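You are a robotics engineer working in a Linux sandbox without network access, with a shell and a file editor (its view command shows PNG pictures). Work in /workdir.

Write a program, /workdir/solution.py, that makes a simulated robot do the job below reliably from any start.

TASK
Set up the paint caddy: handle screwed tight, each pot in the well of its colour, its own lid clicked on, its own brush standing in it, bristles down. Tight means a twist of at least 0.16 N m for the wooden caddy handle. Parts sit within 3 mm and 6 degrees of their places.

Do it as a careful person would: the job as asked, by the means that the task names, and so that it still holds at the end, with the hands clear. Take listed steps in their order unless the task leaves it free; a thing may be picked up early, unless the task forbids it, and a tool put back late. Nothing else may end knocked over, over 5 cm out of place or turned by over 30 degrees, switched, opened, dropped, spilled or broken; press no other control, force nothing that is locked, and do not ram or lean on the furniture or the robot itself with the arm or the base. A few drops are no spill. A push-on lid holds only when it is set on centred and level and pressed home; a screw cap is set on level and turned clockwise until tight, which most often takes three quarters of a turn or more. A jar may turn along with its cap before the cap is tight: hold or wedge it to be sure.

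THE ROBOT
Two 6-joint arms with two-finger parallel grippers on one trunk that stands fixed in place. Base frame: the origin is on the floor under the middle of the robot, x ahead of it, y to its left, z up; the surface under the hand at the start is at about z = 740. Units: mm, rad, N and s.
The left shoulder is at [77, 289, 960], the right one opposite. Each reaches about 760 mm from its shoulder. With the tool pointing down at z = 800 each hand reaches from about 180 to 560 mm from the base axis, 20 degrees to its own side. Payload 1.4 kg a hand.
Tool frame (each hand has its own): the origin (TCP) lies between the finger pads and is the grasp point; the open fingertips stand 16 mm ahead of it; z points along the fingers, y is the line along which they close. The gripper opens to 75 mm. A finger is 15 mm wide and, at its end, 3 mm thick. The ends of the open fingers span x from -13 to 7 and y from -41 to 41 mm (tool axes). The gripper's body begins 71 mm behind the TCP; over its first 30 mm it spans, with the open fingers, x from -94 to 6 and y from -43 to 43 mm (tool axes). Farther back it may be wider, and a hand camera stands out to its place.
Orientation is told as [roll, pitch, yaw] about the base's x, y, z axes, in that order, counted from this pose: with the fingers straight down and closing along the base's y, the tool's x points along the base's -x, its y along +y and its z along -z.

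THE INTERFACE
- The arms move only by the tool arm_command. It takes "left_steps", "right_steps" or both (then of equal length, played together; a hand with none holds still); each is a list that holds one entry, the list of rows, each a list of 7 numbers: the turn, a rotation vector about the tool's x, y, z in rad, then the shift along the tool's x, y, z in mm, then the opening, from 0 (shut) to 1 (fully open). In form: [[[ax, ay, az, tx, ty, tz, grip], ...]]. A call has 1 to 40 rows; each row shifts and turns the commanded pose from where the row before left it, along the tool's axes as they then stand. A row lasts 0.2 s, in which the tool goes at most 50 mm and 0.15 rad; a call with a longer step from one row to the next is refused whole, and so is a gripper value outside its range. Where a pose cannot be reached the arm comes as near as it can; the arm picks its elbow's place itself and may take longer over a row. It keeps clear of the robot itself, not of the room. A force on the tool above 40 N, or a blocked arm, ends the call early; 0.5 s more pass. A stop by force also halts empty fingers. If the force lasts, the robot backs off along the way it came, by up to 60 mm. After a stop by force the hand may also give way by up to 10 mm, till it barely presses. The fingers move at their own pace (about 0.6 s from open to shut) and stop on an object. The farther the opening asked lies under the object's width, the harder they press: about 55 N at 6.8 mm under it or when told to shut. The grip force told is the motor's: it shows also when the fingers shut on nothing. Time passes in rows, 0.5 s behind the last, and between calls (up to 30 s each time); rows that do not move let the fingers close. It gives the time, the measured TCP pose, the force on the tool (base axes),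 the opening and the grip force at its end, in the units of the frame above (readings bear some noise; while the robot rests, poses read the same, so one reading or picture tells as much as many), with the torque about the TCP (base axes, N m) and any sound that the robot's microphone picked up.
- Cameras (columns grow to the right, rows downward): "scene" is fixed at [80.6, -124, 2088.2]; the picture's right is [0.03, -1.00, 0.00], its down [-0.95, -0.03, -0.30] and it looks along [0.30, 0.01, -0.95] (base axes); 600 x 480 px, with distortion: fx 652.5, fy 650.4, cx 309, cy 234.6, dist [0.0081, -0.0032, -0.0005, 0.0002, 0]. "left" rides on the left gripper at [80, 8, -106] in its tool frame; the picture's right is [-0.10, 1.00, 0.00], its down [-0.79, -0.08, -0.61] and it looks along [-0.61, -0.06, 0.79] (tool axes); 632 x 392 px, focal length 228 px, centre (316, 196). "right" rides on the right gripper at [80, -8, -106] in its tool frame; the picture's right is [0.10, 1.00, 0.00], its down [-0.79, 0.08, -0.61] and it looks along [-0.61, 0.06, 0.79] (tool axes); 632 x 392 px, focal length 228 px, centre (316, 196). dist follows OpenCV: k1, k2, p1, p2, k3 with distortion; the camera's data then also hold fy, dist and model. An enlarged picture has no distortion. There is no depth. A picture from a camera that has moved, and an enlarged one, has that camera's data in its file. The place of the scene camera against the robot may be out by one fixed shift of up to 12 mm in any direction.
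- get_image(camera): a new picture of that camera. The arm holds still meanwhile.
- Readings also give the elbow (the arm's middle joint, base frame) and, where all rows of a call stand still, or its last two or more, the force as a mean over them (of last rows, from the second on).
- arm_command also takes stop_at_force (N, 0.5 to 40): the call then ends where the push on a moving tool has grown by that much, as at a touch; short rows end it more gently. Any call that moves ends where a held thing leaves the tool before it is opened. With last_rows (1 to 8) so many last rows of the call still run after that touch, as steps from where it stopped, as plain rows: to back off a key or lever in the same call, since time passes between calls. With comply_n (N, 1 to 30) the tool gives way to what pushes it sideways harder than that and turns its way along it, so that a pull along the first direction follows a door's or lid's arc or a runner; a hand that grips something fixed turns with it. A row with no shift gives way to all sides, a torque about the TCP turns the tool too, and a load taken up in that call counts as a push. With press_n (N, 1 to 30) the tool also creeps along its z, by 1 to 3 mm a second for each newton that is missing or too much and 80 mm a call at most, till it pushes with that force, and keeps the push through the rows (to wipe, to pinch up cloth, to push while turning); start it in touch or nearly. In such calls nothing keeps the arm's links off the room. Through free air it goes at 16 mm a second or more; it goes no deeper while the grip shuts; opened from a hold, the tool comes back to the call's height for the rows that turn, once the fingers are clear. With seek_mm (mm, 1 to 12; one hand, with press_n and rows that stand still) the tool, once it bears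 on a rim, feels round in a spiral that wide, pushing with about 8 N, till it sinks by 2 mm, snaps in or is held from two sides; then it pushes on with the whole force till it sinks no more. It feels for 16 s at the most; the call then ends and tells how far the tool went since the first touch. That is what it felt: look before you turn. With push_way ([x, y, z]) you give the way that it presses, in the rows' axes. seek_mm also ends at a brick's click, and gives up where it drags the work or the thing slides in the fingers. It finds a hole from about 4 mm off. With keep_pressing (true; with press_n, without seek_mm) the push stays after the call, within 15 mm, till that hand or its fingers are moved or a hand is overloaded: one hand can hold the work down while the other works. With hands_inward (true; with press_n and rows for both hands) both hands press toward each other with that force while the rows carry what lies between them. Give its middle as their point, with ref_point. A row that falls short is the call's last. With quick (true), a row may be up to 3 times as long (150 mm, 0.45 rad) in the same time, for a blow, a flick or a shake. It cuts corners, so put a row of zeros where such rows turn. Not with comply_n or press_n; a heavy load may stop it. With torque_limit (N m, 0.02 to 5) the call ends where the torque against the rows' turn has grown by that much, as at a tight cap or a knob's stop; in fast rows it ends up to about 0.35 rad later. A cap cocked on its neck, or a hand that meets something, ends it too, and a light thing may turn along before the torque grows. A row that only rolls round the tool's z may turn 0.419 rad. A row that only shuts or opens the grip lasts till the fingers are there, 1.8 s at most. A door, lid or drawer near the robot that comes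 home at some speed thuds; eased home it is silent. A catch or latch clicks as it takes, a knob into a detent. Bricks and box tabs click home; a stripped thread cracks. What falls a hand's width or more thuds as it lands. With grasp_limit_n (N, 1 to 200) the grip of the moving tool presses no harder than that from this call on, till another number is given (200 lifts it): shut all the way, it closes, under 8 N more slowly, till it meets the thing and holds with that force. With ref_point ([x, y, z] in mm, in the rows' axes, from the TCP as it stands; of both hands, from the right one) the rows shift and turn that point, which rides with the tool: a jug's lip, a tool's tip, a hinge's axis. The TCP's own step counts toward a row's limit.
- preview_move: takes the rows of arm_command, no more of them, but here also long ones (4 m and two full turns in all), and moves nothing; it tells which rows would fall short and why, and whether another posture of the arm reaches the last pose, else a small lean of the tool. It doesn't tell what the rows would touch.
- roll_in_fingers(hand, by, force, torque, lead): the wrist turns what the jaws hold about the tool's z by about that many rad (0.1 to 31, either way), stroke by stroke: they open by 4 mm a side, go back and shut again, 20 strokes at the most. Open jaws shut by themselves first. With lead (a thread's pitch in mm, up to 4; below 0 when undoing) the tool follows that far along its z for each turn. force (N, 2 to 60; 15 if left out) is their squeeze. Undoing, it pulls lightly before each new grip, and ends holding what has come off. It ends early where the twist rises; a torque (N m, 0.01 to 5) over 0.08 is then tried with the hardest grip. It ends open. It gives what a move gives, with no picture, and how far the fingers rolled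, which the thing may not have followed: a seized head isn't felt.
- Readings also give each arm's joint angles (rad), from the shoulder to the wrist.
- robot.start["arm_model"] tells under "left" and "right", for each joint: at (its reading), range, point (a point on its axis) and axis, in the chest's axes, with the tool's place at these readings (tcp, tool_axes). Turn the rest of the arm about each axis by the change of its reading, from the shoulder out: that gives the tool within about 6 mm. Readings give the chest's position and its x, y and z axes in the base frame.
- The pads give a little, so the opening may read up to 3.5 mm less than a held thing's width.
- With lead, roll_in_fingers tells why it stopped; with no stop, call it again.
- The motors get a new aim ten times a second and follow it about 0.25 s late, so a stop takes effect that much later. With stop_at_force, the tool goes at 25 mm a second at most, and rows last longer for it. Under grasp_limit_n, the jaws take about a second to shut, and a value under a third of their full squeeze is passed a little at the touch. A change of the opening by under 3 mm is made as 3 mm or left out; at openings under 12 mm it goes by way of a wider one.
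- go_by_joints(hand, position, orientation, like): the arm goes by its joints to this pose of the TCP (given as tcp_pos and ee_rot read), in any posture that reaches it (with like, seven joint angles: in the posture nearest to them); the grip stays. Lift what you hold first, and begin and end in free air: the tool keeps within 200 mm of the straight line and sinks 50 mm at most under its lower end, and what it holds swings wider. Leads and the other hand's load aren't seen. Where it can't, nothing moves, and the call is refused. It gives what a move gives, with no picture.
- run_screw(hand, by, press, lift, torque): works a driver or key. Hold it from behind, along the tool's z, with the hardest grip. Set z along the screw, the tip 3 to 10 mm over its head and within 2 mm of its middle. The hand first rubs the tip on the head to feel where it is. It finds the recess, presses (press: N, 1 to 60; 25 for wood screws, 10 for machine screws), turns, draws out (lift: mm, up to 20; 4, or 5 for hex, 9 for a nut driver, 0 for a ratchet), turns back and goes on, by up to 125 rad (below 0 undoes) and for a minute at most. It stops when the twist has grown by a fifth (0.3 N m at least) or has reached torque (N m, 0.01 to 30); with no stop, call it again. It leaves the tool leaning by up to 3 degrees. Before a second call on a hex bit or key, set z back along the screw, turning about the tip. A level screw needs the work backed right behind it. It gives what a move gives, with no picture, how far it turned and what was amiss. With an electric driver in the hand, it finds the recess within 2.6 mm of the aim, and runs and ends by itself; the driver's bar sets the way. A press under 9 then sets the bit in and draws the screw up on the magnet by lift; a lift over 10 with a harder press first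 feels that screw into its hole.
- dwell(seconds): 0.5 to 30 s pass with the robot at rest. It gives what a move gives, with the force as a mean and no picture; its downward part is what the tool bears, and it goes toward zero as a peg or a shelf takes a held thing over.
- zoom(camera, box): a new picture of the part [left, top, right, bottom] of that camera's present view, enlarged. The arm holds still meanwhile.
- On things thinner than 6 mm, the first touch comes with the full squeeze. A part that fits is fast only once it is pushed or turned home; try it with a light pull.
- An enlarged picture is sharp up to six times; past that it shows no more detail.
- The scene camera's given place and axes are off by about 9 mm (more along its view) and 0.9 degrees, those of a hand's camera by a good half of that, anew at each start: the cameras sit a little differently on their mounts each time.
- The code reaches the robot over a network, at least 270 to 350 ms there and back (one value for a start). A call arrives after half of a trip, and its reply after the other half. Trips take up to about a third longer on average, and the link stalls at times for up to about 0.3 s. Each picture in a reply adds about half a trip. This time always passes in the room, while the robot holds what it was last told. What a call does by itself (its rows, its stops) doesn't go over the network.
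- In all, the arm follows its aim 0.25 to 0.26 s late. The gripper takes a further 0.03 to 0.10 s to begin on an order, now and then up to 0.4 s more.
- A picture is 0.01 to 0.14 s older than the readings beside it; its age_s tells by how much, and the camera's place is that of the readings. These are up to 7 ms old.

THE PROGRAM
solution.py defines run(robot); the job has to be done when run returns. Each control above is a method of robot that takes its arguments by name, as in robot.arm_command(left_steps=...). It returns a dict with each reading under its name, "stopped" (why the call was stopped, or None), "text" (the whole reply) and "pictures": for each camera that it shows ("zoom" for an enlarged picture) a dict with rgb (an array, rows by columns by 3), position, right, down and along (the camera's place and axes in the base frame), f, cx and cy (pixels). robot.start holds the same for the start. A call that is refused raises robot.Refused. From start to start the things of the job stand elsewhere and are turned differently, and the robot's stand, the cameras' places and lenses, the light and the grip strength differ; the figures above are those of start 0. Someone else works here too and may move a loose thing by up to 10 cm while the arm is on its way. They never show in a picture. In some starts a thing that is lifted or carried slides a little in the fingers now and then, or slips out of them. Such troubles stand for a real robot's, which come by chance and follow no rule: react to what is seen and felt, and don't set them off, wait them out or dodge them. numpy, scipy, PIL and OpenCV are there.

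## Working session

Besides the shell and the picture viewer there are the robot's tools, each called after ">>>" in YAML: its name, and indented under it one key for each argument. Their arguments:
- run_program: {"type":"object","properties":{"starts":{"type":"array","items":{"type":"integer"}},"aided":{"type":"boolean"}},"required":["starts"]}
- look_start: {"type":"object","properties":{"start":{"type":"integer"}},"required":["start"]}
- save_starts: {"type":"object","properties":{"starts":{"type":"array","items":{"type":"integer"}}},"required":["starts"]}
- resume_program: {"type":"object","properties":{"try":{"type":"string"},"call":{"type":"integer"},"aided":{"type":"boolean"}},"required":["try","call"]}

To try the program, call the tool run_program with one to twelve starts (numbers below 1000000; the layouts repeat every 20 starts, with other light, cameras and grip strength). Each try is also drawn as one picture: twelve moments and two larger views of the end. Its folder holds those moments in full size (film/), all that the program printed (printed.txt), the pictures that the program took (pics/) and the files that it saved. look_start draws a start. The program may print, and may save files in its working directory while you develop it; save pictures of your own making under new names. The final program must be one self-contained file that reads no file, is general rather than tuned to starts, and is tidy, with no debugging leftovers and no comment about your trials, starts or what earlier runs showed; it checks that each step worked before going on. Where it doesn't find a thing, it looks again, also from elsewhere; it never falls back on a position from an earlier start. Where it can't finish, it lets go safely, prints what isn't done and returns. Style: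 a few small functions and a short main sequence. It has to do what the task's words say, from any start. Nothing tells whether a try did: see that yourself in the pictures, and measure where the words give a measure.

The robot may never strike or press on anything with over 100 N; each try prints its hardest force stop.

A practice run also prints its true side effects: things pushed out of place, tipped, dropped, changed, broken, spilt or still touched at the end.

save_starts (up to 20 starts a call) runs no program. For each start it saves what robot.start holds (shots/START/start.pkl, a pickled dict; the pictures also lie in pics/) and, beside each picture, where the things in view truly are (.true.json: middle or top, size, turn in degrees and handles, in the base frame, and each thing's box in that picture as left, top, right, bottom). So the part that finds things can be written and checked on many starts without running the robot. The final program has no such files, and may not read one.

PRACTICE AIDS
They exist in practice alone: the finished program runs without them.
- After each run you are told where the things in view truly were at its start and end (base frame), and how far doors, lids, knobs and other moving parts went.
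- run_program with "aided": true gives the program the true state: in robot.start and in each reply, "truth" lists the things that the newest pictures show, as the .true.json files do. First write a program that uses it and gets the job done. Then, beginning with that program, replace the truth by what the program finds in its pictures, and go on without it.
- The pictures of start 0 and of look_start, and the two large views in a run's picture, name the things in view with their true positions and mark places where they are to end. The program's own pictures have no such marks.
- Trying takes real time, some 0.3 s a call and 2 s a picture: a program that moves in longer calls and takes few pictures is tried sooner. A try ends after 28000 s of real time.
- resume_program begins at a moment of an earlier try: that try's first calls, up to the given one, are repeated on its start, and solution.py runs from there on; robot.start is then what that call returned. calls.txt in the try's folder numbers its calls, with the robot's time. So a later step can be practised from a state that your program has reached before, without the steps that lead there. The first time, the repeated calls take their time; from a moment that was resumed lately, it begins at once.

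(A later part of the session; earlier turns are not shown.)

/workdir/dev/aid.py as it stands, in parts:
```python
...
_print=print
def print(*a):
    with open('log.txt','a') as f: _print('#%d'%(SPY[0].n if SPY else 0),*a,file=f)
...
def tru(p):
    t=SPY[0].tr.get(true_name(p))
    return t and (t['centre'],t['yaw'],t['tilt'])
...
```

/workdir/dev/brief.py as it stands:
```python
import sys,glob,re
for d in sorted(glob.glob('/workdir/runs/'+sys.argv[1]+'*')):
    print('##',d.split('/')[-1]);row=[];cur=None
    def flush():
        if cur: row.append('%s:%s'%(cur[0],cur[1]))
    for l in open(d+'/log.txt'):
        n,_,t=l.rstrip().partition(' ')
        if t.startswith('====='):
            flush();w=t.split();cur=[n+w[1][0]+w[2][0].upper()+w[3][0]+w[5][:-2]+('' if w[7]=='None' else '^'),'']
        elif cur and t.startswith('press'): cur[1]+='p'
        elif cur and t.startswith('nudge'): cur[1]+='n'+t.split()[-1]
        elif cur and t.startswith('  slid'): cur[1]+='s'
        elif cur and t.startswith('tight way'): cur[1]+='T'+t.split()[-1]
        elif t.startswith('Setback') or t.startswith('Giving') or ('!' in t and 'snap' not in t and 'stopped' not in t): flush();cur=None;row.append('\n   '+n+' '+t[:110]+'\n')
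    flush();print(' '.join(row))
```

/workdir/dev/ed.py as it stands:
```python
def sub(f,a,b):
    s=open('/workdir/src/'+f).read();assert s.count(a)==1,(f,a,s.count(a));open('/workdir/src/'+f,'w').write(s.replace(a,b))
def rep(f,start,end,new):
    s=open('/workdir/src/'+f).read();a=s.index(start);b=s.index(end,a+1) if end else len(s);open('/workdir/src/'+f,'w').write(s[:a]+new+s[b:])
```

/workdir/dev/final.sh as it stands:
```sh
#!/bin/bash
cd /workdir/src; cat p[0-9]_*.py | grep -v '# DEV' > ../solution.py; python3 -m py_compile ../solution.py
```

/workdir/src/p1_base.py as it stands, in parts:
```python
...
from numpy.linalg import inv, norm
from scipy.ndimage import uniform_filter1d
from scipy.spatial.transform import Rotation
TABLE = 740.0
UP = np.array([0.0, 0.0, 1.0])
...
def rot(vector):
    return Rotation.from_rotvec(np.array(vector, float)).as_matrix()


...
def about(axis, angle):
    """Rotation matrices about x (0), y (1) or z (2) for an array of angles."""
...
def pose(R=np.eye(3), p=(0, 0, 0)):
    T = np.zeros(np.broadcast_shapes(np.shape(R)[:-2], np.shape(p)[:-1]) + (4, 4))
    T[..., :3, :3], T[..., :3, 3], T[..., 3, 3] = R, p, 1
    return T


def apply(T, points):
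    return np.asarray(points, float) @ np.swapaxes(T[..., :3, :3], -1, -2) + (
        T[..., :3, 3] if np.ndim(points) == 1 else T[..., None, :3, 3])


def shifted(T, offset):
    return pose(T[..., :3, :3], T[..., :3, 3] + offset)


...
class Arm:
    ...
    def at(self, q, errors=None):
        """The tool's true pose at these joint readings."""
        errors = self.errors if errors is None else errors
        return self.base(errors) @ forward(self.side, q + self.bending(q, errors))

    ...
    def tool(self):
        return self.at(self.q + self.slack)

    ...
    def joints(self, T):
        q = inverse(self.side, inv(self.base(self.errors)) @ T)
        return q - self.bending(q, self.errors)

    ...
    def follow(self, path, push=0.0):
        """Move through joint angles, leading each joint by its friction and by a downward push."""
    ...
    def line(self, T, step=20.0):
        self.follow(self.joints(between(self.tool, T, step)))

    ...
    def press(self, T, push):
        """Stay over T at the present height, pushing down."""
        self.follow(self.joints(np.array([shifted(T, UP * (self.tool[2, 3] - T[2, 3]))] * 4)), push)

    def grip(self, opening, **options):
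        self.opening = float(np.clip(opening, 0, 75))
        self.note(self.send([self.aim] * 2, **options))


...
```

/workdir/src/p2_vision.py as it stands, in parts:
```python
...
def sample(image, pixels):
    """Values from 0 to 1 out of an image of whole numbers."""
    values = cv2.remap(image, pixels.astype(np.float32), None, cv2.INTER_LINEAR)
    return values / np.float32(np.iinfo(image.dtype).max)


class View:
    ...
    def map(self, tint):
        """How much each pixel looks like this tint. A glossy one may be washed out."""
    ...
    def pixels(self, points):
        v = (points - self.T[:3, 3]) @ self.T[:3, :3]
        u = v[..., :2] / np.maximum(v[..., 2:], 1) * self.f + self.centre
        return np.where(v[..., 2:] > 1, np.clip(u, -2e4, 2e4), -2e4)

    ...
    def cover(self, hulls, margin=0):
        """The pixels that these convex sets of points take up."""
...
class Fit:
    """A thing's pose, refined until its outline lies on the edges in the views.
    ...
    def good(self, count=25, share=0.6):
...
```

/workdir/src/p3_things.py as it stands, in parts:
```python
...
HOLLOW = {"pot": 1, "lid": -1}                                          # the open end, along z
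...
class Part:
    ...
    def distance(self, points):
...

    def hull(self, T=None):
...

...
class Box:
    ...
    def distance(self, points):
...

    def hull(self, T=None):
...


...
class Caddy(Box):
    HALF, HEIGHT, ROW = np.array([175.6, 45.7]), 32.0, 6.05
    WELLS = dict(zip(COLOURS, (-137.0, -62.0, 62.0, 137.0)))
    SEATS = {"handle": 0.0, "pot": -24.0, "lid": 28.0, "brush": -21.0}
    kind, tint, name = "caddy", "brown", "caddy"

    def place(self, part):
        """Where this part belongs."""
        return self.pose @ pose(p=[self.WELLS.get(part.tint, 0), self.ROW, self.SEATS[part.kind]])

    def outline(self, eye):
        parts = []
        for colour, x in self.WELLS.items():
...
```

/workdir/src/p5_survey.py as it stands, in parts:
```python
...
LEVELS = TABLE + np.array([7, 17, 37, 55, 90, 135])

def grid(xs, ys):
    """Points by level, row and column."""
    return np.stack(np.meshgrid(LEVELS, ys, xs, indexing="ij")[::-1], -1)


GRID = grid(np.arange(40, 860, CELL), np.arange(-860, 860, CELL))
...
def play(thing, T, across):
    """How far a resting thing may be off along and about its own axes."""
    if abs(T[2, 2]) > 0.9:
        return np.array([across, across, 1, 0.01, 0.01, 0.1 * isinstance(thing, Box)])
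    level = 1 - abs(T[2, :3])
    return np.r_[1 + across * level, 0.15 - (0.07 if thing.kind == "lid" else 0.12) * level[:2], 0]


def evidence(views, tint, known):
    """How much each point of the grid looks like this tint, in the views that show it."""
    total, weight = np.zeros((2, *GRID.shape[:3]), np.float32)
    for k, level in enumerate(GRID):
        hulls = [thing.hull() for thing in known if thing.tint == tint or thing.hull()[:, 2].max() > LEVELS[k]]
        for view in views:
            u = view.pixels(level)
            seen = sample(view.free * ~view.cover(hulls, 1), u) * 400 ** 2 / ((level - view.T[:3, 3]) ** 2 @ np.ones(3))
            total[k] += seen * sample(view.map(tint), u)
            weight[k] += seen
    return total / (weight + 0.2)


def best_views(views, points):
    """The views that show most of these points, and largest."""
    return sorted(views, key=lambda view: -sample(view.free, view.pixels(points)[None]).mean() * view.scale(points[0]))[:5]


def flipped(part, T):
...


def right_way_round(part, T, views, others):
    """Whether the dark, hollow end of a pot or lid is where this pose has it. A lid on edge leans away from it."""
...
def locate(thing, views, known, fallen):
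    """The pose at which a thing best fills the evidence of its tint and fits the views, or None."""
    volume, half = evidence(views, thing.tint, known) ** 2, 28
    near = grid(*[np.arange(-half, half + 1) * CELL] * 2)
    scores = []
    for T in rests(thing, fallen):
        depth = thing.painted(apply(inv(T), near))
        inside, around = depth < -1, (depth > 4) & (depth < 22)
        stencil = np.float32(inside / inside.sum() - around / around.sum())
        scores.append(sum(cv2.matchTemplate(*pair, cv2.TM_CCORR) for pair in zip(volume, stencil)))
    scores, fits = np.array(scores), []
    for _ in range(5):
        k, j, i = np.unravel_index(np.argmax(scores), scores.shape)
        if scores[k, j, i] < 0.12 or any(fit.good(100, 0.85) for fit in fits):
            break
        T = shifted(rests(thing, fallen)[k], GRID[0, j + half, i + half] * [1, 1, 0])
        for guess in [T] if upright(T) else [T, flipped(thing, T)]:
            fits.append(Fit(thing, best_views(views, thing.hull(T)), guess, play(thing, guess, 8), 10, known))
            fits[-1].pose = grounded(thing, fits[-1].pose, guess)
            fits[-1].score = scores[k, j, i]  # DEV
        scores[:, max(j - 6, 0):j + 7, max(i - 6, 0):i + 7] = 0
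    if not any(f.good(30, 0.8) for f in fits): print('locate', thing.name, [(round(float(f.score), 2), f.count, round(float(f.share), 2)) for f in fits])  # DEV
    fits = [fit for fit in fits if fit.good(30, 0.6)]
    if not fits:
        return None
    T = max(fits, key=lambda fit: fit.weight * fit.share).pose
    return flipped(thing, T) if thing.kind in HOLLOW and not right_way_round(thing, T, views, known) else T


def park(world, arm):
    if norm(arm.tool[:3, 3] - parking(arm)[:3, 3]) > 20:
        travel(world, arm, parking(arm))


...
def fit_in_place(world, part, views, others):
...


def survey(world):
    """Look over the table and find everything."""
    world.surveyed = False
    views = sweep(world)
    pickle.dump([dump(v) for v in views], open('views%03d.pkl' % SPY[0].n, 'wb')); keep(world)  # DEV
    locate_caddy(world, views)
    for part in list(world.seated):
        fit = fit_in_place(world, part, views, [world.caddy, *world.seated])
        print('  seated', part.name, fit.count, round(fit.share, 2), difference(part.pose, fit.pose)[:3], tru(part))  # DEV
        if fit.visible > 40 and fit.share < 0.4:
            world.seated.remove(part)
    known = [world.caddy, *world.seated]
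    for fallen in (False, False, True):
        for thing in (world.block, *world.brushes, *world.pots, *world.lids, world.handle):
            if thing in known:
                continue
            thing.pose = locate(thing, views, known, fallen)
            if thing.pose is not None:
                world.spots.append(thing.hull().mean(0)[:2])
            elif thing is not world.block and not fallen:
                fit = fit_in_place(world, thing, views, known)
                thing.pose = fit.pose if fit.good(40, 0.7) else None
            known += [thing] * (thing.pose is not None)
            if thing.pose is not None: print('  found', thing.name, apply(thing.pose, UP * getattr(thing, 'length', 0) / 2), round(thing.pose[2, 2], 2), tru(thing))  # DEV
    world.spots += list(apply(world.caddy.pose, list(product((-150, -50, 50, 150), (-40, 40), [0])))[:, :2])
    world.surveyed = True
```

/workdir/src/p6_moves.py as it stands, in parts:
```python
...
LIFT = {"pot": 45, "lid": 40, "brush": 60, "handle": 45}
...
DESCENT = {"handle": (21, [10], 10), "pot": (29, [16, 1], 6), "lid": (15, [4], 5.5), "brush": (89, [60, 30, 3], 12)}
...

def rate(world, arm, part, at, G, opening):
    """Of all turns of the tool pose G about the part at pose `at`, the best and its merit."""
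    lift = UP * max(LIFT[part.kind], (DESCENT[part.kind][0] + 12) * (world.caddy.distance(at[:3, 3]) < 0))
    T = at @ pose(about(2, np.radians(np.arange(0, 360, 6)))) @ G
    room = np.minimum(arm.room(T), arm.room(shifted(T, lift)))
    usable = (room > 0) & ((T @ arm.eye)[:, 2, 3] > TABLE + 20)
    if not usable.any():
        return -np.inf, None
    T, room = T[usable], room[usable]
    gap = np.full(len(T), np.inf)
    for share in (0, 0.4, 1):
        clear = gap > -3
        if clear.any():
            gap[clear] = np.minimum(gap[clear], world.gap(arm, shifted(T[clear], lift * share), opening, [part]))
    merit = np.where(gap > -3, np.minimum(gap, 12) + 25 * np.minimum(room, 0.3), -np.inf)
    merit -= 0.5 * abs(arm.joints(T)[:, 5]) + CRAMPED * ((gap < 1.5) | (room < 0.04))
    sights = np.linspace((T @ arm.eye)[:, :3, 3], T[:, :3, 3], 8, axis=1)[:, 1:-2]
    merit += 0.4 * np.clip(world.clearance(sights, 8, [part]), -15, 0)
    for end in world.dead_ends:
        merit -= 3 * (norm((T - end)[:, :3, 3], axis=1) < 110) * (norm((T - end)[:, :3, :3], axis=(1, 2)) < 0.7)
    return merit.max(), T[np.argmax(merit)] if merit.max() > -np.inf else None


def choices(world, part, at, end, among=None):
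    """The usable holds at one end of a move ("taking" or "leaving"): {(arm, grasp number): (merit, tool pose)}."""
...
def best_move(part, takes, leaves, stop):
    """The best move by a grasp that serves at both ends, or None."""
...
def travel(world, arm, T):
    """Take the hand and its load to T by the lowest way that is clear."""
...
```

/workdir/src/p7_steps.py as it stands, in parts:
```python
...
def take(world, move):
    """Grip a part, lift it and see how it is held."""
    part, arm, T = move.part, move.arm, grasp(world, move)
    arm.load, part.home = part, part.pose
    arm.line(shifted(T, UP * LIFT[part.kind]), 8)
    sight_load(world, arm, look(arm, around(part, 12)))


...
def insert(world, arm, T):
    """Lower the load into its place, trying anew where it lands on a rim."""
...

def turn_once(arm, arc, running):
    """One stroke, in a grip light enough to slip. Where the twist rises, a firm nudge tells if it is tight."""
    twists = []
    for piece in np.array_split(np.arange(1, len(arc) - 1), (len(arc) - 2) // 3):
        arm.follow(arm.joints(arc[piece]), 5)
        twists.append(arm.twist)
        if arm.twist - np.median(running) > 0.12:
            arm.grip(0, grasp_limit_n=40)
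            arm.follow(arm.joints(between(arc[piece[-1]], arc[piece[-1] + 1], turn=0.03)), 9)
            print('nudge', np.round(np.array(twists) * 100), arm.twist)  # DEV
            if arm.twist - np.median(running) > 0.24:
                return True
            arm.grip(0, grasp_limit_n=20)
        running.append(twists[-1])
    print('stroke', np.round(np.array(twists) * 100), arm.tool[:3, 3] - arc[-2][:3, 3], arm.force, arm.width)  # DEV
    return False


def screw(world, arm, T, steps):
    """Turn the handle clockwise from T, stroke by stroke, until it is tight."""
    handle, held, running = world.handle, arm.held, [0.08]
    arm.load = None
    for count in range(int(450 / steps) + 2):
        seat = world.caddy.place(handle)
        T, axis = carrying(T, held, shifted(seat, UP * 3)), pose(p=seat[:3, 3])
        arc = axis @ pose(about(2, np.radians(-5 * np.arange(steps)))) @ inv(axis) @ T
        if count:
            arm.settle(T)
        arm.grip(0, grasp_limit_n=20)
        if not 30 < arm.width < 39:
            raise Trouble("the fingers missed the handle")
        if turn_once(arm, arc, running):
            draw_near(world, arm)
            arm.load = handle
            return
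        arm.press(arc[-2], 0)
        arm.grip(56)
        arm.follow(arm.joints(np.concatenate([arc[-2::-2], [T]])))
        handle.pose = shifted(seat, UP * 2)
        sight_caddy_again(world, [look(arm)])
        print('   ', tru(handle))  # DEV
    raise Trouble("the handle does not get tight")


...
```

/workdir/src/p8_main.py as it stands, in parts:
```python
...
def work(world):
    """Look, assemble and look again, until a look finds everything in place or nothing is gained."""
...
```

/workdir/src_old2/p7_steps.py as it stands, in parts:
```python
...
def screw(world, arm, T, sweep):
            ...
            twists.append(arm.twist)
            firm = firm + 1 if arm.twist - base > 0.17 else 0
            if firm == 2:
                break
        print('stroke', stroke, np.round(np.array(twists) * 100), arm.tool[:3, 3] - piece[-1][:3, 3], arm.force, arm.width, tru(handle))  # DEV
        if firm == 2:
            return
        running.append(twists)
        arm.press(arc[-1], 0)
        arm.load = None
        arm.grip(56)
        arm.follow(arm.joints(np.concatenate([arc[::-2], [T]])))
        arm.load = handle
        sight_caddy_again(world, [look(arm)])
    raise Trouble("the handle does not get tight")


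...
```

>>> run_program:
  starts: [86,106,90,87,98,119]
  aided: true

```text
start 86: the program ran to its end; ended at 1677 s after 784 calls; force stops 0; side effects: none; picture: runs/038_start86/film.png
truly, at the start (base frame, mm): paint caddy middle [667.0, -200.0, 764.0], turned 93.0 degrees; red paint pot middle [392.0, 344.0, 771.0], turned 156.0 degrees; red chubby brush middle [455.0, -326.0, 822.0], turned -89.0 degrees; yellow paint pot middle [571.0, 241.0, 771.0], turned 22.0 degrees; green paint pot middle [608.0, 334.0, 771.0], turned -9.0 degrees; green chubby brush middle [457.0, -418.0, 822.0], turned -89.0 degrees; blue paint pot middle [543.0, 19.0, 771.0], turned 148.0 degrees; blue chubby brush middle [454.0, -280.0, 822.0], turned -89.0 degrees; wooden caddy handle middle [329.0, -241.0, 757.0], turned 123.0 degrees; red funnel lid middle [674.0, 129.0, 751.0], turned 85.0 degrees; yellow funnel lid middle [501.0, -84.0, 751.0], turned 98.0 degrees; green funnel lid middle [544.0, -179.0, 751.0], turned -41.0 degrees; blue funnel lid middle [380.0, 32.0, 751.0], turned 8.0 degrees; brush block middle [456.0, -349.0, 764.0], turned -89.0 degrees
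truly, at the end (base frame, mm): paint caddy middle [633.0, -209.0, 764.0], turned 94.0 degrees; red paint pot middle [637.0, -345.0, 779.0], turned 133.0 degrees; red chubby brush middle [636.0, -345.0, 827.0], turned -90.0 degrees; yellow paint pot middle [631.0, -271.0, 779.0], turned 0.0 degrees; yellow chubby brush middle [630.0, -271.0, 827.0], turned -61.0 degrees; green paint pot middle [621.0, -147.0, 779.0], turned -56.0 degrees; green chubby brush middle [623.0, -148.0, 827.0], turned -54.0 degrees; blue paint pot middle [616.0, -72.0, 779.0], turned 124.0 degrees; blue chubby brush middle [615.0, -73.0, 827.0], turned -72.0 degrees; wooden caddy handle middle [627.0, -209.0, 827.0], turned -117.0 degrees; red funnel lid middle [637.0, -345.0, 811.0], turned 3.0 degrees; yellow funnel lid middle [631.0, -271.0, 811.0], turned 125.0 degrees; green funnel lid middle [621.0, -147.0, 811.0], turned -79.0 degrees; blue funnel lid middle [616.0, -72.0, 811.0], turned -24.0 degrees; brush block middle [456.0, -349.0, 764.0], turned -89.0 degrees
Setback: the red pot is not where it was
Not done: []

start 106: the program ran to its end; ended at 1774 s after 840 calls; force stops 0; side effects: none; picture: runs/038_start106/film.png
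truly, at the start (base frame, mm): paint caddy middle [667.0, -200.0, 764.0], turned 93.0 degrees; red paint pot middle [392.0, 344.0, 771.0], turned 156.0 degrees; red chubby brush middle [455.0, -326.0, 822.0], turned -89.0 degrees; yellow paint pot middle [571.0, 241.0, 771.0], turned 22.0 degrees; yellow chubby brush middle [456.0, -372.0, 822.0], turned -89.0 degrees; green paint pot middle [608.0, 334.0, 771.0], turned -9.0 degrees; green chubby brush middle [457.0, -418.0, 822.0], turned -89.0 degrees; blue paint pot middle [543.0, 19.0, 771.0], turned 148.0 degrees; blue chubby brush middle [454.0, -280.0, 822.0], turned -89.0 degrees; wooden caddy handle middle [329.0, -241.0, 757.0], turned 123.0 degrees; red funnel lid middle [674.0, 129.0, 751.0], turned 85.0 degrees; yellow funnel lid middle [501.0, -84.0, 751.0], turned 98.0 degrees; green funnel lid middle [544.0, -179.0, 751.0], turned -41.0 degrees; blue funnel lid middle [380.0, 32.0, 751.0], turned 8.0 degrees; brush block middle [456.0, -349.0, 764.0], turned -89.0 degrees
truly, at the end (base frame, mm): paint caddy middle [628.0, -208.0, 764.0], turned 94.0 degrees; red paint pot middle [631.0, -344.0, 779.0], turned 27.0 degrees; red chubby brush middle [630.0, -345.0, 827.0], turned -96.0 degrees; yellow paint pot middle [626.0, -271.0, 779.0], turned 9.0 degrees; yellow chubby brush middle [625.0, -271.0, 827.0], turned -61.0 degrees; green paint pot middle [618.0, -147.0, 779.0], turned -59.0 degrees; green chubby brush middle [618.0, -147.0, 826.0], turned -54.0 degrees; blue paint pot middle [612.0, -72.0, 779.0], turned 116.0 degrees; blue chubby brush middle [611.0, -72.0, 826.0], turned -72.0 degrees; wooden caddy handle middle [622.0, -208.0, 827.0], turned -129.0 degrees; red funnel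 lid middle [631.0, -344.0, 811.0], turned -11.0 degrees; yellow funnel lid middle [626.0, -271.0, 811.0], turned 126.0 degrees; green funnel lid middle [618.0, -147.0, 811.0], turned -43.0 degrees; blue funnel lid middle [612.0, -72.0, 811.0], turned -26.0 degrees; brush block middle [456.0, -349.0, 764.0], turned -89.0 degrees
Setback: the green lid is not where it was
Not done: []

start 90: the program ran to its end; ended at 1467 s after 712 calls; force stops 0; side effects: none; picture: runs/038_start90/film.png
truly, at the start (base frame, mm): paint caddy middle [463.0, 111.0, 764.0], turned -85.0 degrees; red paint pot middle [494.0, 466.0, 771.0], turned -97.0 degrees; red chubby brush middle [498.0, -217.0, 822.0], turned -98.0 degrees; yellow paint pot middle [682.0, 419.0, 771.0], turned 130.0 degrees; yellow chubby brush middle [491.0, -263.0, 822.0], turned -98.0 degrees; green paint pot middle [349.0, 215.0, 771.0], turned -180.0 degrees; green chubby brush middle [485.0, -308.0, 822.0], turned -98.0 degrees; blue paint pot middle [587.0, 85.0, 771.0], turned -84.0 degrees; blue chubby brush middle [504.0, -172.0, 822.0], turned -98.0 degrees; wooden caddy handle middle [609.0, -238.0, 757.0], turned -35.0 degrees; red funnel lid middle [596.0, -32.0, 751.0], turned 135.0 degrees; yellow funnel lid middle [330.0, 328.0, 751.0], turned 63.0 degrees; green funnel lid middle [331.0, 107.0, 751.0], turned -112.0 degrees; blue funnel lid middle [597.0, 297.0, 751.0], turned -67.0 degrees; brush block middle [494.0, -240.0, 764.0], turned -98.0 degrees
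truly, at the end (base frame, mm): paint caddy middle [463.0, 108.0, 764.0], turned -85.0 degrees; red paint pot middle [456.0, 245.0, 779.0], turned -128.0 degrees; red chubby brush middle [455.0, 245.0, 826.0], turned -39.0 degrees; yellow paint pot middle [463.0, 170.0, 779.0], turned 65.0 degrees; yellow chubby brush middle [464.0, 171.0, 826.0], turned -45.0 degrees; green paint pot middle [474.0, 47.0, 779.0], turned 136.0 degrees; green chubby brush middle [476.0, 47.0, 827.0], turned -58.0 degrees; blue paint pot middle [481.0, -27.0, 779.0], turned -105.0 degrees; blue chubby brush middle [483.0, -28.0, 827.0], turned -83.0 degrees; wooden caddy handle middle [469.0, 109.0, 827.0], turned -149.0 degrees; red funnel lid middle [456.0, 245.0, 811.0], turned -165.0 degrees; yellow funnel lid middle [463.0, 170.0, 811.0], turned -15.0 degrees; green funnel lid middle [474.0, 47.0, 811.0], turned -126.0 degrees; blue funnel lid middle [481.0, -27.0, 811.0], turned -81.0 degrees
Not done: []

start 87: the program ran to its end; ended at 1805 s after 824 calls; force stops 0; side effects: none; picture: runs/038_start87/film.png
truly, at the start (base frame, mm): paint caddy middle [459.0, -57.0, 764.0], turned -91.0 degrees; red paint pot middle [396.0, 249.0, 771.0], turned -36.0 degrees; red chubby brush middle [509.0, -369.0, 822.0], turned -107.0 degrees; yellow paint pot middle [531.0, 333.0, 771.0], turned -46.0 degrees; yellow chubby brush middle [496.0, -413.0, 822.0], turned -107.0 degrees; green paint pot middle [575.0, 46.0, 771.0], turned -127.0 degrees; green chubby brush middle [482.0, -457.0, 822.0], turned -107.0 degrees; blue paint pot middle [616.0, -66.0, 771.0], turned 147.0 degrees; blue chubby brush middle [522.0, -325.0, 822.0], turned -107.0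 degrees; wooden caddy handle middle [652.0, -312.0, 757.0], turned 153.0 degrees; red funnel lid middle [589.0, -208.0, 751.0], turned 21.0 degrees; yellow funnel lid middle [299.0, 117.0, 751.0], turned 112.0 degrees; green funnel lid middle [351.0, -443.0, 751.0], turned -15.0 degrees; blue funnel lid middle [336.0, -90.0, 751.0], turned 164.0 degrees; brush block middle [502.0, -391.0, 764.0], turned -107.0 degrees
truly, at the end (base frame, mm): paint caddy middle [459.0, -58.0, 764.0], turned -91.0 degrees; red paint pot middle [467.0, 79.0, 779.0], turned -56.0 degrees; red chubby brush middle [469.0, 80.0, 827.0], turned -60.0 degrees; yellow paint pot middle [465.0, 4.0, 779.0], turned -124.0 degrees; yellow chubby brush middle [467.0, 5.0, 826.0], turned -6.0 degrees; green paint pot middle [464.0, -120.0, 779.0], turned -155.0 degrees; green chubby brush middle [467.0, -118.0, 826.0], turned -64.0 degrees; blue paint pot middle [463.0, -194.0, 779.0], turned 123.0 degrees; blue chubby brush middle [462.0, -194.0, 826.0], turned -90.0 degrees; wooden caddy handle middle [465.0, -58.0, 827.0], turned 126.0 degrees; red funnel lid middle [467.0, 79.0, 811.0], turned 47.0 degrees; yellow funnel lid middle [465.0, 4.0, 811.0], turned 93.0 degrees; green funnel lid middle [464.0, -120.0, 811.0], turned 104.0 degrees; blue funnel lid middle [463.0, -194.0, 811.0], turned 144.0 degrees; brush block middle [502.0, -391.0, 764.0], turned -107.0 degrees
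Setback: a part slipped from the fingers
Setback: a part slipped from the fingers
Not done: []

start 98: the program ran to its end; ended at 1687 s after 795 calls; force stops 0; side effects: none; picture: runs/038_start98/film.png
truly, at the start (base frame, mm): paint caddy middle [471.0, 99.0, 764.0], turned 91.0 degrees; red paint pot middle [429.0, 539.0, 771.0], turned -52.0 degrees; red chubby brush middle [513.0, -183.0, 822.0], turned -74.0 degrees; yellow paint pot middle [246.0, 167.0, 771.0], turned 78.0 degrees; yellow chubby brush middle [526.0, -227.0, 822.0], turned -74.0 degrees; green paint pot middle [554.0, 393.0, 771.0], turned -154.0 degrees; green chubby brush middle [539.0, -271.0, 822.0], turned -74.0 degrees; blue paint pot middle [430.0, 350.0, 771.0], turned -131.0 degrees; blue chubby brush middle [501.0, -138.0, 822.0], turned -74.0 degrees; wooden caddy handle middle [355.0, 82.0, 757.0], turned -118.0 degrees; red funnel lid middle [323.0, 287.0, 751.0], turned 125.0 degrees; yellow funnel lid middle [228.0, 312.0, 751.0], turned 71.0 degrees; green funnel lid middle [318.0, -117.0, 751.0], turned 172.0 degrees; blue funnel lid middle [573.0, 226.0, 751.0], turned 95.0 degrees; brush block middle [520.0, -205.0, 764.0], turned -74.0 degrees
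truly, at the end (base frame, mm): paint caddy middle [470.0, 98.0, 764.0], turned 91.0 degrees; red paint pot middle [466.0, -39.0, 779.0], turned -127.0 degrees; red chubby brush middle [466.0, -39.0, 827.0], turned 10.0 degrees; yellow paint pot middle [465.0, 36.0, 779.0], turned -7.0 degrees; yellow chubby brush middle [466.0, 38.0, 827.0], turned -2.0 degrees; green paint pot middle [463.0, 160.0, 779.0], turned -16.0 degrees; green chubby brush middle [463.0, 160.0, 826.0], turned -44.0 degrees; blue paint pot middle [462.0, 235.0, 779.0], turned -111.0 degrees; blue chubby brush middle [464.0, 235.0, 827.0], turned -31.0 degrees; wooden caddy handle middle [464.0, 98.0, 827.0], turned -17.0 degrees; red funnel lid middle [466.0, -39.0, 811.0], turned 121.0 degrees; yellow funnel lid middle [465.0, 36.0, 811.0], turned 71.0 degrees; green funnel lid middle [463.0, 160.0, 811.0], turned 154.0 degrees; blue funnel lid middle [462.0, 235.0, 811.0], turned 113.0 degrees
Setback: a part slipped from the fingers
Setback: a part slipped from the fingers
Not done: []

start 119: the program ran to its end; ended at 1780 s after 834 calls; force stops 0; side effects: none; picture: runs/038_start119/film.png
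truly, at the start (base frame, mm): paint caddy middle [478.0, 46.0, 764.0], turned -104.0 degrees; red paint pot middle [389.0, 327.0, 771.0], turned 141.0 degrees; red chubby brush middle [488.0, -260.0, 822.0], turned -84.0 degrees; yellow paint pot middle [597.0, 394.0, 771.0], turned -5.0 degrees; yellow chubby brush middle [492.0, -306.0, 822.0], turned -84.0 degrees; green paint pot middle [366.0, 417.0, 771.0], turned -70.0 degrees; green chubby brush middle [497.0, -352.0, 822.0], turned -84.0 degrees; blue paint pot middle [249.0, 148.0, 771.0], turned 83.0 degrees; blue chubby brush middle [483.0, -214.0, 822.0], turned -84.0 degrees; wooden caddy handle middle [307.0, -193.0, 757.0], turned -6.0 degrees; red funnel lid middle [254.0, -93.0, 751.0], turned 111.0 degrees; yellow funnel lid middle [335.0, 38.0, 751.0], turned 116.0 degrees; green funnel lid middle [304.0, -297.0, 751.0], turned 136.0 degrees; blue funnel lid middle [256.0, 265.0, 751.0], turned -32.0 degrees; brush block middle [490.0, -283.0, 764.0], turned -84.0 degrees; leaflet middle [727.0, 122.0, 873.0], turned -101.0 degrees
truly, at the end (base frame, mm): paint caddy middle [478.0, 46.0, 764.0], turned -104.0 degrees; red paint pot middle [517.0, 176.0, 779.0], turned 120.0 degrees; red chubby brush middle [517.0, 177.0, 827.0], turned -57.0 degrees; yellow paint pot middle [499.0, 103.0, 779.0], turned -107.0 degrees; yellow chubby brush middle [499.0, 103.0, 826.0], turned -7.0 degrees; green paint pot middle [468.0, -17.0, 779.0], turned 107.0 degrees; green chubby brush middle [467.0, -17.0, 827.0], turned -44.0 degrees; blue paint pot middle [449.0, -89.0, 779.0], turned 52.0 degrees; blue chubby brush middle [449.0, -89.0, 827.0], turned -94.0 degrees; wooden caddy handle middle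 [484.0, 44.0, 827.0], turned 103.0 degrees; red funnel lid middle [517.0, 176.0, 811.0], turned 175.0 degrees; yellow funnel lid middle [499.0, 103.0, 811.0], turned 62.0 degrees; green funnel lid middle [468.0, -17.0, 811.0], turned -171.0 degrees; blue funnel lid middle [449.0, -89.0, 811.0], turned -162.0 degrees; brush block middle [490.0, -282.0, 764.0], turned -84.0 degrees
Setback: a part slipped from the fingers
Setback: a part slipped from the fingers
Not done: []
```

```bash
cd /workdir; python3 dev/brief.py 038; grep -h -E 'drawn|BOLD' runs/038*/log.txt; grep -h -B3 'red pot is not where' runs/038_start86/log.txt | cut -c1-160;  grep -h -B3 'green lid is not where' runs/038_start106/log.txt | cut -c1-160; for s in 87 98 119; do grep -A25 'a part slipped' runs/038_start$s/log.txt | grep -E 'found.*\[.*\] (-1.0|-?0\.[0-9]*) ' | cut -c1-130; done; dev/final.sh; cp solution.py dev/final_038.py; wc solution.py
```

```text
## 038_start106
#100bHr27^: #119bHr52:ssp 
   #276    ! right hand out of reach, approached as far as the arm can: row 1 (row 1: the arm can't take that pose fro
 #348rPl15^: #368rPr30:T3.1p #392yPl15^: #413yPr45:p #437gPl60:p #464bPr38:p #488rLl45^: #509rLr30:p #537yLr38:T0.0T0.6pp #570gLr38: 
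   #573 Setback: the green lid is not where it was
 #620gLr15^: #638gLr38:T0.3p #666bLr30:p #692rBr38:p #717yBr38:p #742gBr38:p #767bBr45:p
## 038_start119
#98bHl38^: #119bHl16^: #138bHl15:pn0.3 #346rPl15:p #370yPl30:sp #394gPl15: 
   #402 Setback: a part slipped from the fingers
 #450gPl15:p #474bPr8:p #499rLl15:pp #533yLl15:T0.5p #561gLr15:T1.9 
   #573    ! heard: thud
 
   #573 Setback: a part slipped from the fingers
 #621gLr23:p #647bLl23:p #675rBr68:p #701yBr45:p #726gBr30:ppp #761bBr23:p
## 038_start86
#100bHr27^: #119bHr52:pn0.35 #327rPl15^: 
   #331 Setback: the red pot is not where it was
 #378rPr60:p #402yPl15^: #423yPr45:p #448gPl60:p #474bPr38:p #499rLl45^: #519rLr30:T0.1pp #552yLr38:T0.8p #581gLr38:p #608bLr30:p #636rBr45:p #661yBr38:p #686gBr45:p #711bBr45:p
## 038_start87
#98bHr47^: 
   #111 Setback: a part slipped from the fingers
 #159bHl15^: #177bHr15:ppn0.33 #401rPl15:p #426yPl30:p #450gPr45:p #474bPr38:p #498rLr23:p #525yLl23:p #553gLr15: 
   #566    ! heard: thud
 
   #566 Setback: a part slipped from the fingers
 #614gLr15:ppp #651bLr15:p #679rBr38:p #704yBr30:p #729gBr23:p #754bBr15:p
## 038_start90
#98bHr29^:s #117bHl15:pn0.35 #333rPl15:p #357yPl45:p #381gPl8:p #404bPl30:p #428rLr38^: #448rLl15:p #477yLl15:T1.5pp #509gLl15:p #536bLl23:p #563rBr75:p #589yBr52:p #614gBr38:p #639bBr30:p
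## 038_start98
#97bHl27^: 
   #108 Setback: a part slipped from the fingers
 #156bHr43^: #175bHl15:pn0.25n0.31 #378rPl23:p #402yPr45:sp #428gPl0:p #453bPl0:p #477rLl23:p #505yLl22: 
   #516    ! heard: thud
 
   #516 Setback: a part slipped from the fingers
 #562yLl8:spsp #593gLl15:T0.2p #620bLl30:p #646rBr23:p #671yBr30:p #696gBr52:p #721bBl45:sssp
#343 drawn [-37.  -15.2   0. ] [-33.8 -12.4   5.9] [ 4.2  1.4 -1.4]
#322 drawn [-37.  -15.1   0. ] [-32.7 -12.6   5.7] [ 4.3  1.4 -0.2]
#98 ===== brown handle right tilt 29.0 stop [370.  20. 740.] BOLD
#327 CHECK brown handle 122 0.78 [ 0.1 -0.5 -1.1] [-0.  0.] ([626.0, -209.0, 827.0], -117.0, 0)
#327 ===== red pot left tilt 15.0 stop [330. -80. 740.] 
#331 see red pot 1 0.01 [-0.4  0.4 -0. ] [390.5 350.7 771. ] ([342.0, 361.0, 771.0], 157.0, 0)
#331 Setback: the red pot is not where it was
#570 CHECK yellow lid 71 0.89 [ 0.4 -0.6 -0.3] [-0.5 -0.7] ([626.0, -270.0, 811.0], 126.0, 0)
#570 ===== green lid right tilt 38.0 stop None 
#573 see green lid 0 0.0 [0. 0. 0.] [ 547.7 -170.3  751. ] ([532.0, -262.0, 751.0], -43.0, 0)
#573 Setback: the green lid is not where it was
#159   found brown handle [317.7  16.2 758. ] 0.02 ([312.0, 17.0, 757.0], -98.0, 88)
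#156   found brown handle [330.4 -45.8 758. ] 0.03 ([340.0, -44.0, 757.0], -35.0, 88)
 1622  9811 75112 solution.py
```

```bash
cd /workdir; grep -h '^heard' runs/03*/replies.txt | sort | uniq -c; python3 - <<'E'
import glob,re,numpy as np
for f in sorted(glob.glob('runs/03[678]*/log.txt')):
    L=open(f).read().split('\n');ys=[];st=[];y0=None
    for l in L:
        m=re.match(r'#\d+ held brown handle.*\], (.*), \d+\)',l)
        if m and not ys: y0=float(m[1])
        m=re.match(r'#\d+     \(\[.*\], (.*), \d+\)',l) or re.match(r'#\d+ CHECK brown handle.*\], (.*), \d+\)',l)
        if m: ys.append(float(m[1]))
        if ' stroke ' in l or ' nudge ' in l: st.append(re.sub(r'[ .]+',' ',l[l.index('['):l.index(']')+1])+(l.split()[-1] if 'nudge' in l else ''))
    if ys: print(f[5:17],int(((-np.diff([y0]+ys)+20)%360-20).sum()),*st[-3:])
E
```

```text
     98 heard: snap
      5 heard: thud
      2 heard: thud, thud, thud
036_start60/ 1440 [ 6 7 5 5 5 10 ] [23 ]0.28 [23 41 ]0.56
036_start63/ 1432 [6 4 5 5 3 6 ] [ 7 7 8 7 8 12 ] [24 ]0.31
036_start68/ 1438 [4 4 7 6 5 2 ] [5 7 5 4 2 1 ] [ 4 10 31 ]0.32
036_start69/ 1435 [5 5 4 6 4 7 ] [ 5 5 4 10 5 2 ] [ 5 27 ]0.32
036_start74/ 1434 [ 6 7 3 7 10 4 ] [6 7 4 9 7 7 ] [10 17 ]0.3
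036_start76/ 1441 [6 4 6 9 6 3 ] [5 1 8 3 7 6 ] [10 16 34 ]0.82
037_start81/ 1441 [4 3 8 5 9 8 ] [ 2 6 4 1 6 15 ] [33 ]0.41
037_start84/ 1441 [ 7 5 4 2 5 12 ] [28 ]0.26 [28 35 ]0.73
037_start85/ 1438 [12 6 5 9 10 5 ] [7 7 9 4 8 6 ] [12 14 29 ]0.34
037_start86/ 1437 [4 5 8 5 8 3 ] [3 5 5 5 6 5 ] [ 5 18 34 ]0.33
037_start93/ 1441 [7 6 9 8 3 8 ] [25 ]0.29 [25 40 ]0.56
037_start97/ 1440 [8 6 0 9 6 2 ] [ 4 19 ]0.2 [ 4 19 31 ]0.35
037_start99/ 1440 [1 4 3 5 3 6 ] [19 ]0.27 [19 34 ]0.61
038_start106 1440 [8 7 4 4 5 5 ] [ 3 8 23 ]0.3 [ 3 8 23 29 ]0.59
038_start119 1435 [ 1 5 8 4 10 4 ] [5 3 9 4 6 9 ] [ 8 29 ]0.3
038_start86/ 1435 [ 4 7 8 10 6 7 ] [ 5 1 10 4 6 6 ] [ 9 17 30 ]0.35
038_start87/ 1437 [5 7 6 2 3 1 ] [ 8 7 7 7 2 15 ] [21 ]0.33
038_start90/ 1434 [5 5 4 5 7 4 ] [ 9 8 5 10 7 17 ] [22 ]0.35
038_start98/ 1436 [6 5 2 8 5 4 ] [ 8 19 ]0.25 [ 8 19 32 ]0.31
```

```bash
cd /workdir; python3 - <<'E'
import sys;sys.path.insert(0,'dev')
from ed import *
f='p7_steps.py'
rep(f,'def turn_once','def screw(','''def turn_once(arm, arc, running):
    """One stroke, in a grip light enough to slip. While the twist is up, it goes on in small firm nudges.

    running collects the twists of free turning. Tells if the handle got tight.
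    """
    done, firm = 0, False
    twists = []  # DEV
    while done < len(arc) - 1:
        piece = arc[done + 1:done + 2] if firm else arc[done + 1:done + 7]
        arm.follow(arm.joints(piece[::-2][::-1]), 9 if firm else 5)
        done, rise = done + len(piece), arm.twist - np.median(running)
        twists.append(arm.twist * (-1 if firm else 1))  # DEV
        if firm and rise > 0.28:
            print('nudge', np.round(np.array(twists) * 100), arm.twist)  # DEV
            return True
        if firm != (rise > 0.12):
            firm = not firm
            arm.grip(0, grasp_limit_n=40 if firm else 20)
        running += [arm.twist] * (not firm)
    print('stroke', np.round(np.array(twists) * 100), arm.tool[:3, 3] - arc[-1][:3, 3], arm.force, arm.width)  # DEV
    return False


''')
sub(f,'''np.radians(-5 * np.arange(steps)))''','''np.radians(-2.5 * np.arange(2 * steps - 3)))''')
sub(f,'''        arm.press(arc[-2], 0)
''','''        arm.press(arc[-1], 0)
''')
sub(f,'''arc[-2::-2], [T]''','''arc[::-4], [T]''')
sub(f,'''    arm.line(shifted(T, UP * LIFT[part.kind]), 8)
''','''    arm.line(shifted(T, headroom(world, part, part.pose)), 8)
''')
f='p6_moves.py'
sub(f,'''    lift = UP * max(LIFT[part.kind], (DESCENT[part.kind][0] + 12) * (world.caddy.distance(at[:3, 3]) < 0))
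''','''    lift = headroom(world, part, at)
''')
sub(f,'''def rate(''','''def headroom(world, part, at):
    """The way up that frees a part at this pose."""
    return UP * max(LIFT[part.kind], (DESCENT[part.kind][0] + 12) * (world.caddy.distance(at[:3, 3]) < 0))


def rate(''')
sub('p3_things.py','"caddy", "brown", "caddy"','"caddy", "pale", "caddy"')
sub('p1_base.py','from scipy.ndimage import uniform_filter1d','from scipy.ndimage import label, uniform_filter1d')
f='p5_survey.py'
sub(f,'''def grid(xs, ys):
    """Points by level, row and column."""
    return np.stack(np.meshgrid(LEVELS, ys, xs, indexing="ij")[::-1], -1)''','''def grid(xs, ys, zs=LEVELS):
    """Points by level, row and column."""
    return np.stack(np.meshgrid(zs, ys, xs, indexing="ij")[::-1], -1, dtype=np.float32)''')
sub(f,'''    if abs(T[2, 2]) > 0.9:
        return np.array([across''','''    if abs(T[2, 2]) > 0.995:
        return np.array([across''')
rep(f,'def evidence','def best_views','''def evidence(views, tint, known, points):
    """How much each point of a grid looks like this tint, in the views that show it."""
    total, weight = np.zeros((2, *points.shape[:3]), np.float32)
    for k, level in enumerate(points):
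        hulls = [thing.hull() for thing in known if thing.tint == tint or thing.hull()[:, 2].max() > level[0, 0, 2]]
        for view in views:
            u, squares = view.pixels(level), (level - view.T[:3, 3]) ** 2 @ np.ones(3)
            seen = sample(view.free * ~view.cover(hulls, 1), u) * 400 ** 2 / squares
            total[k] += seen * sample(view.map(tint), u)
            weight[k] += seen
    return total / (weight + 0.2)


''')
sub(f,'evidence(views, thing.tint, known) ** 2','evidence(views, thing.tint, known, GRID) ** 2')
rep(f,'''    fits = [fit for fit in fits if fit.good(30, 0.6)]''','def park','''    return best_pose(thing, fits, views, known)


def locate_perched(part, views, known):
    """The pose of a part that lies on something or leans against it, from the shape of its evidence, or None."""
    points = grid(np.arange(150, 800, 5.0), np.arange(-600, 650, 5.0), TABLE + np.arange(3, 160, 6))
    blobs, _ = label(evidence(views, part.tint, known, points) > 0.55)
    sizes, fits = np.bincount(blobs.ravel())[1:], []
    for blob in [points[blobs == k + 1] for k in np.argsort(-sizes)[:4] if sizes[k] > 15]:
        axes = np.linalg.eigh(np.cov(blob.T))[1].T
        for axis in np.r_[axes, -axes] if part.kind in HOLLOW else (axes[2], -axes[2]):
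            R = about(2, np.arctan2(axis[1], axis[0])) @ about(1, np.arccos(axis[2]))
            T = pose(R, blob.mean(0) - axis * (part.length + part.profile[0, 0]) / 2)
            near = best_views(views, part.hull(T))
            T = Fit(part, near, T, [15, 15, 15, 0.3, 0.3, 0], 14, known).pose
            fits.append(Fit(part, near, T, [4, 4, 4, 0.1, 0.1, 0], 6, known))
        print('perched', part.name, len(blob), blob.mean(0), [(f.count, round(float(f.share), 2)) for f in fits])  # DEV
    return best_pose(part, fits, views, known)


def best_pose(thing, fits, views, known):
    fits = [fit for fit in fits if fit.good(30, 0.6)]
    if not fits:
        return None
    T = max(fits, key=lambda fit: fit.weight * fit.share).pose
    return flipped(thing, T) if thing.kind in HOLLOW and not right_way_round(thing, T, views, known) else T


''')
rep(f,'''    for fallen in (False, False, True):''','''    world.spots += list(apply''','''    for stage in ("standing", "standing", "fallen", "perched"):
        for thing in (world.block, *world.brushes, *world.pots, *world.lids, world.handle):
            if thing not in known:
                thing.pose = find(world, thing, views, known, stage)
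                known += [thing] * (thing.pose is not None)
                if thing.pose is not None: print('  found', thing.name, apply(thing.pose, UP * getattr(thing, 'length', 0) / 2), round(thing.pose[2, 2], 2), tru(thing), stage)  # DEV
    world.spots += [thing.hull().mean(0)[:2] for thing in known]
''')
sub(f,'''def survey(world):''','''def find(world, thing, views, known, stage):
    """Search for a thing in the ways of this stage, the likelier ones first."""
    if stage == "perched" and thing is not world.block:
        return locate_perched(thing, views, known)
    T = locate(thing, views, known, stage == "fallen")
    if T is None and thing is not world.block:
        fit = fit_in_place(world, thing, views, known)
        T = fit.pose if fit.good(40, 0.7) else None
    return T


def survey(world):''')
E
cat > /tmp/x.py <<'E'

STATE='/workdir/runs/038_start90/w428.pkl'
def drop(world,part,where,z,tilt=(0,0,0)):
    m=None
    takes=choices(world,part,part.pose,'taking')
    goal=pose(rot(tilt)@part.pose[:3,:3],apply(world.caddy.pose,[*where,z]))
    m=best_move(part,takes,choices(world,part,goal,'leaving',takes),None)
    if not m: _print('cannot',part.name);return
    if part in world.seated: world.seated.remove(part)
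    take(world,m);travel(world,m.arm,m.leave);m.arm.load=None;m.arm.grip(75);part.pose=None
    m.arm.line(shifted(m.arm.tool,UP*60))
def experiment(world):
    drop(world,world.pots[3],(125,20),45)
    drop(world,world.lids[1],(-100,-10),70)
    drop(world,world.lids[2],(20,-45),30)
    drop(world,world.brushes[3],(-20,-70),30,(0,.5,0))
    work(world)
    _print([p.name for p in world.parts if p not in world.seated])
E
dev/build.sh ../dev/aid.py ../dev/res.py /tmp/x.py
```

```text
(no output)
```

>>> resume_program:
  try: "038_start90"
  call: 428
  aided: true

```text
start 90: the program ran to its end; ended at 21637 s after 7497 calls; force stops 0; side effects: none; picture: runs/039_start90/film.png
truly, at the start (base frame, mm): paint caddy middle [463.0, 111.0, 764.0], turned -85.0 degrees; red paint pot middle [494.0, 466.0, 771.0], turned -97.0 degrees; red chubby brush middle [498.0, -217.0, 822.0], turned -98.0 degrees; yellow paint pot middle [682.0, 419.0, 771.0], turned 130.0 degrees; yellow chubby brush middle [491.0, -263.0, 822.0], turned -98.0 degrees; green paint pot middle [349.0, 215.0, 771.0], turned -180.0 degrees; green chubby brush middle [485.0, -308.0, 822.0], turned -98.0 degrees; blue paint pot middle [587.0, 85.0, 771.0], turned -84.0 degrees; blue chubby brush middle [504.0, -172.0, 822.0], turned -98.0 degrees; wooden caddy handle middle [609.0, -238.0, 757.0], turned -35.0 degrees; red funnel lid middle [596.0, -32.0, 751.0], turned 135.0 degrees; yellow funnel lid middle [330.0, 328.0, 751.0], turned 63.0 degrees; green funnel lid middle [331.0, 107.0, 751.0], turned -112.0 degrees; blue funnel lid middle [597.0, 297.0, 751.0], turned -67.0 degrees; brush block middle [494.0, -240.0, 764.0], turned -98.0 degrees
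truly, at the end (base frame, mm): paint caddy middle [468.0, 104.0, 764.0], turned -86.0 degrees; red paint pot middle [463.0, 240.0, 779.0], turned -92.0 degrees; red chubby brush middle [498.0, -217.0, 822.0], turned -98.0 degrees; yellow paint pot middle [470.0, 166.0, 779.0], turned 60.0 degrees; yellow chubby brush middle [491.0, -263.0, 822.0], turned -98.0 degrees; green paint pot middle [479.0, 43.0, 779.0], turned 137.0 degrees; green chubby brush middle [485.0, -308.0, 822.0], turned -98.0 degrees; blue paint pot middle [484.0, -32.0, 779.0], turned -114.0 degrees; blue chubby brush middle [362.0, 178.0, 747.0], turned 10.0 degrees; wooden caddy handle middle [474.0, 104.0, 827.0], turned -150.0 degrees; red funnel lid middle [463.0, 240.0, 811.0], turned -119.0 degrees; yellow funnel lid middle [470.0, 166.0, 811.0], turned 169.0 degrees; green funnel lid middle [324.0, -3.0, 767.0], turned 50.0 degrees; blue funnel lid middle [597.0, 297.0, 751.0], turned -67.0 degrees; brush block middle [495.0, -240.0, 764.0], turned -98.0 degrees
Setback: the red lid does not go in
Setback: the red lid is not seen in the fingers
Setback: the red lid does not go in
Setback: a part slipped from the fingers
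Setback: the red lid does not go in
Setback: the red lid does not go in
Setback: the red lid does not go in
Setback: the red lid does not go in
Setback: the red lid does not go in
Setback: the yellow lid is not where it was
Setback: a part slipped from the fingers
['green lid', 'blue lid', 'red brush', 'yellow brush', 'green brush', 'blue brush']
```

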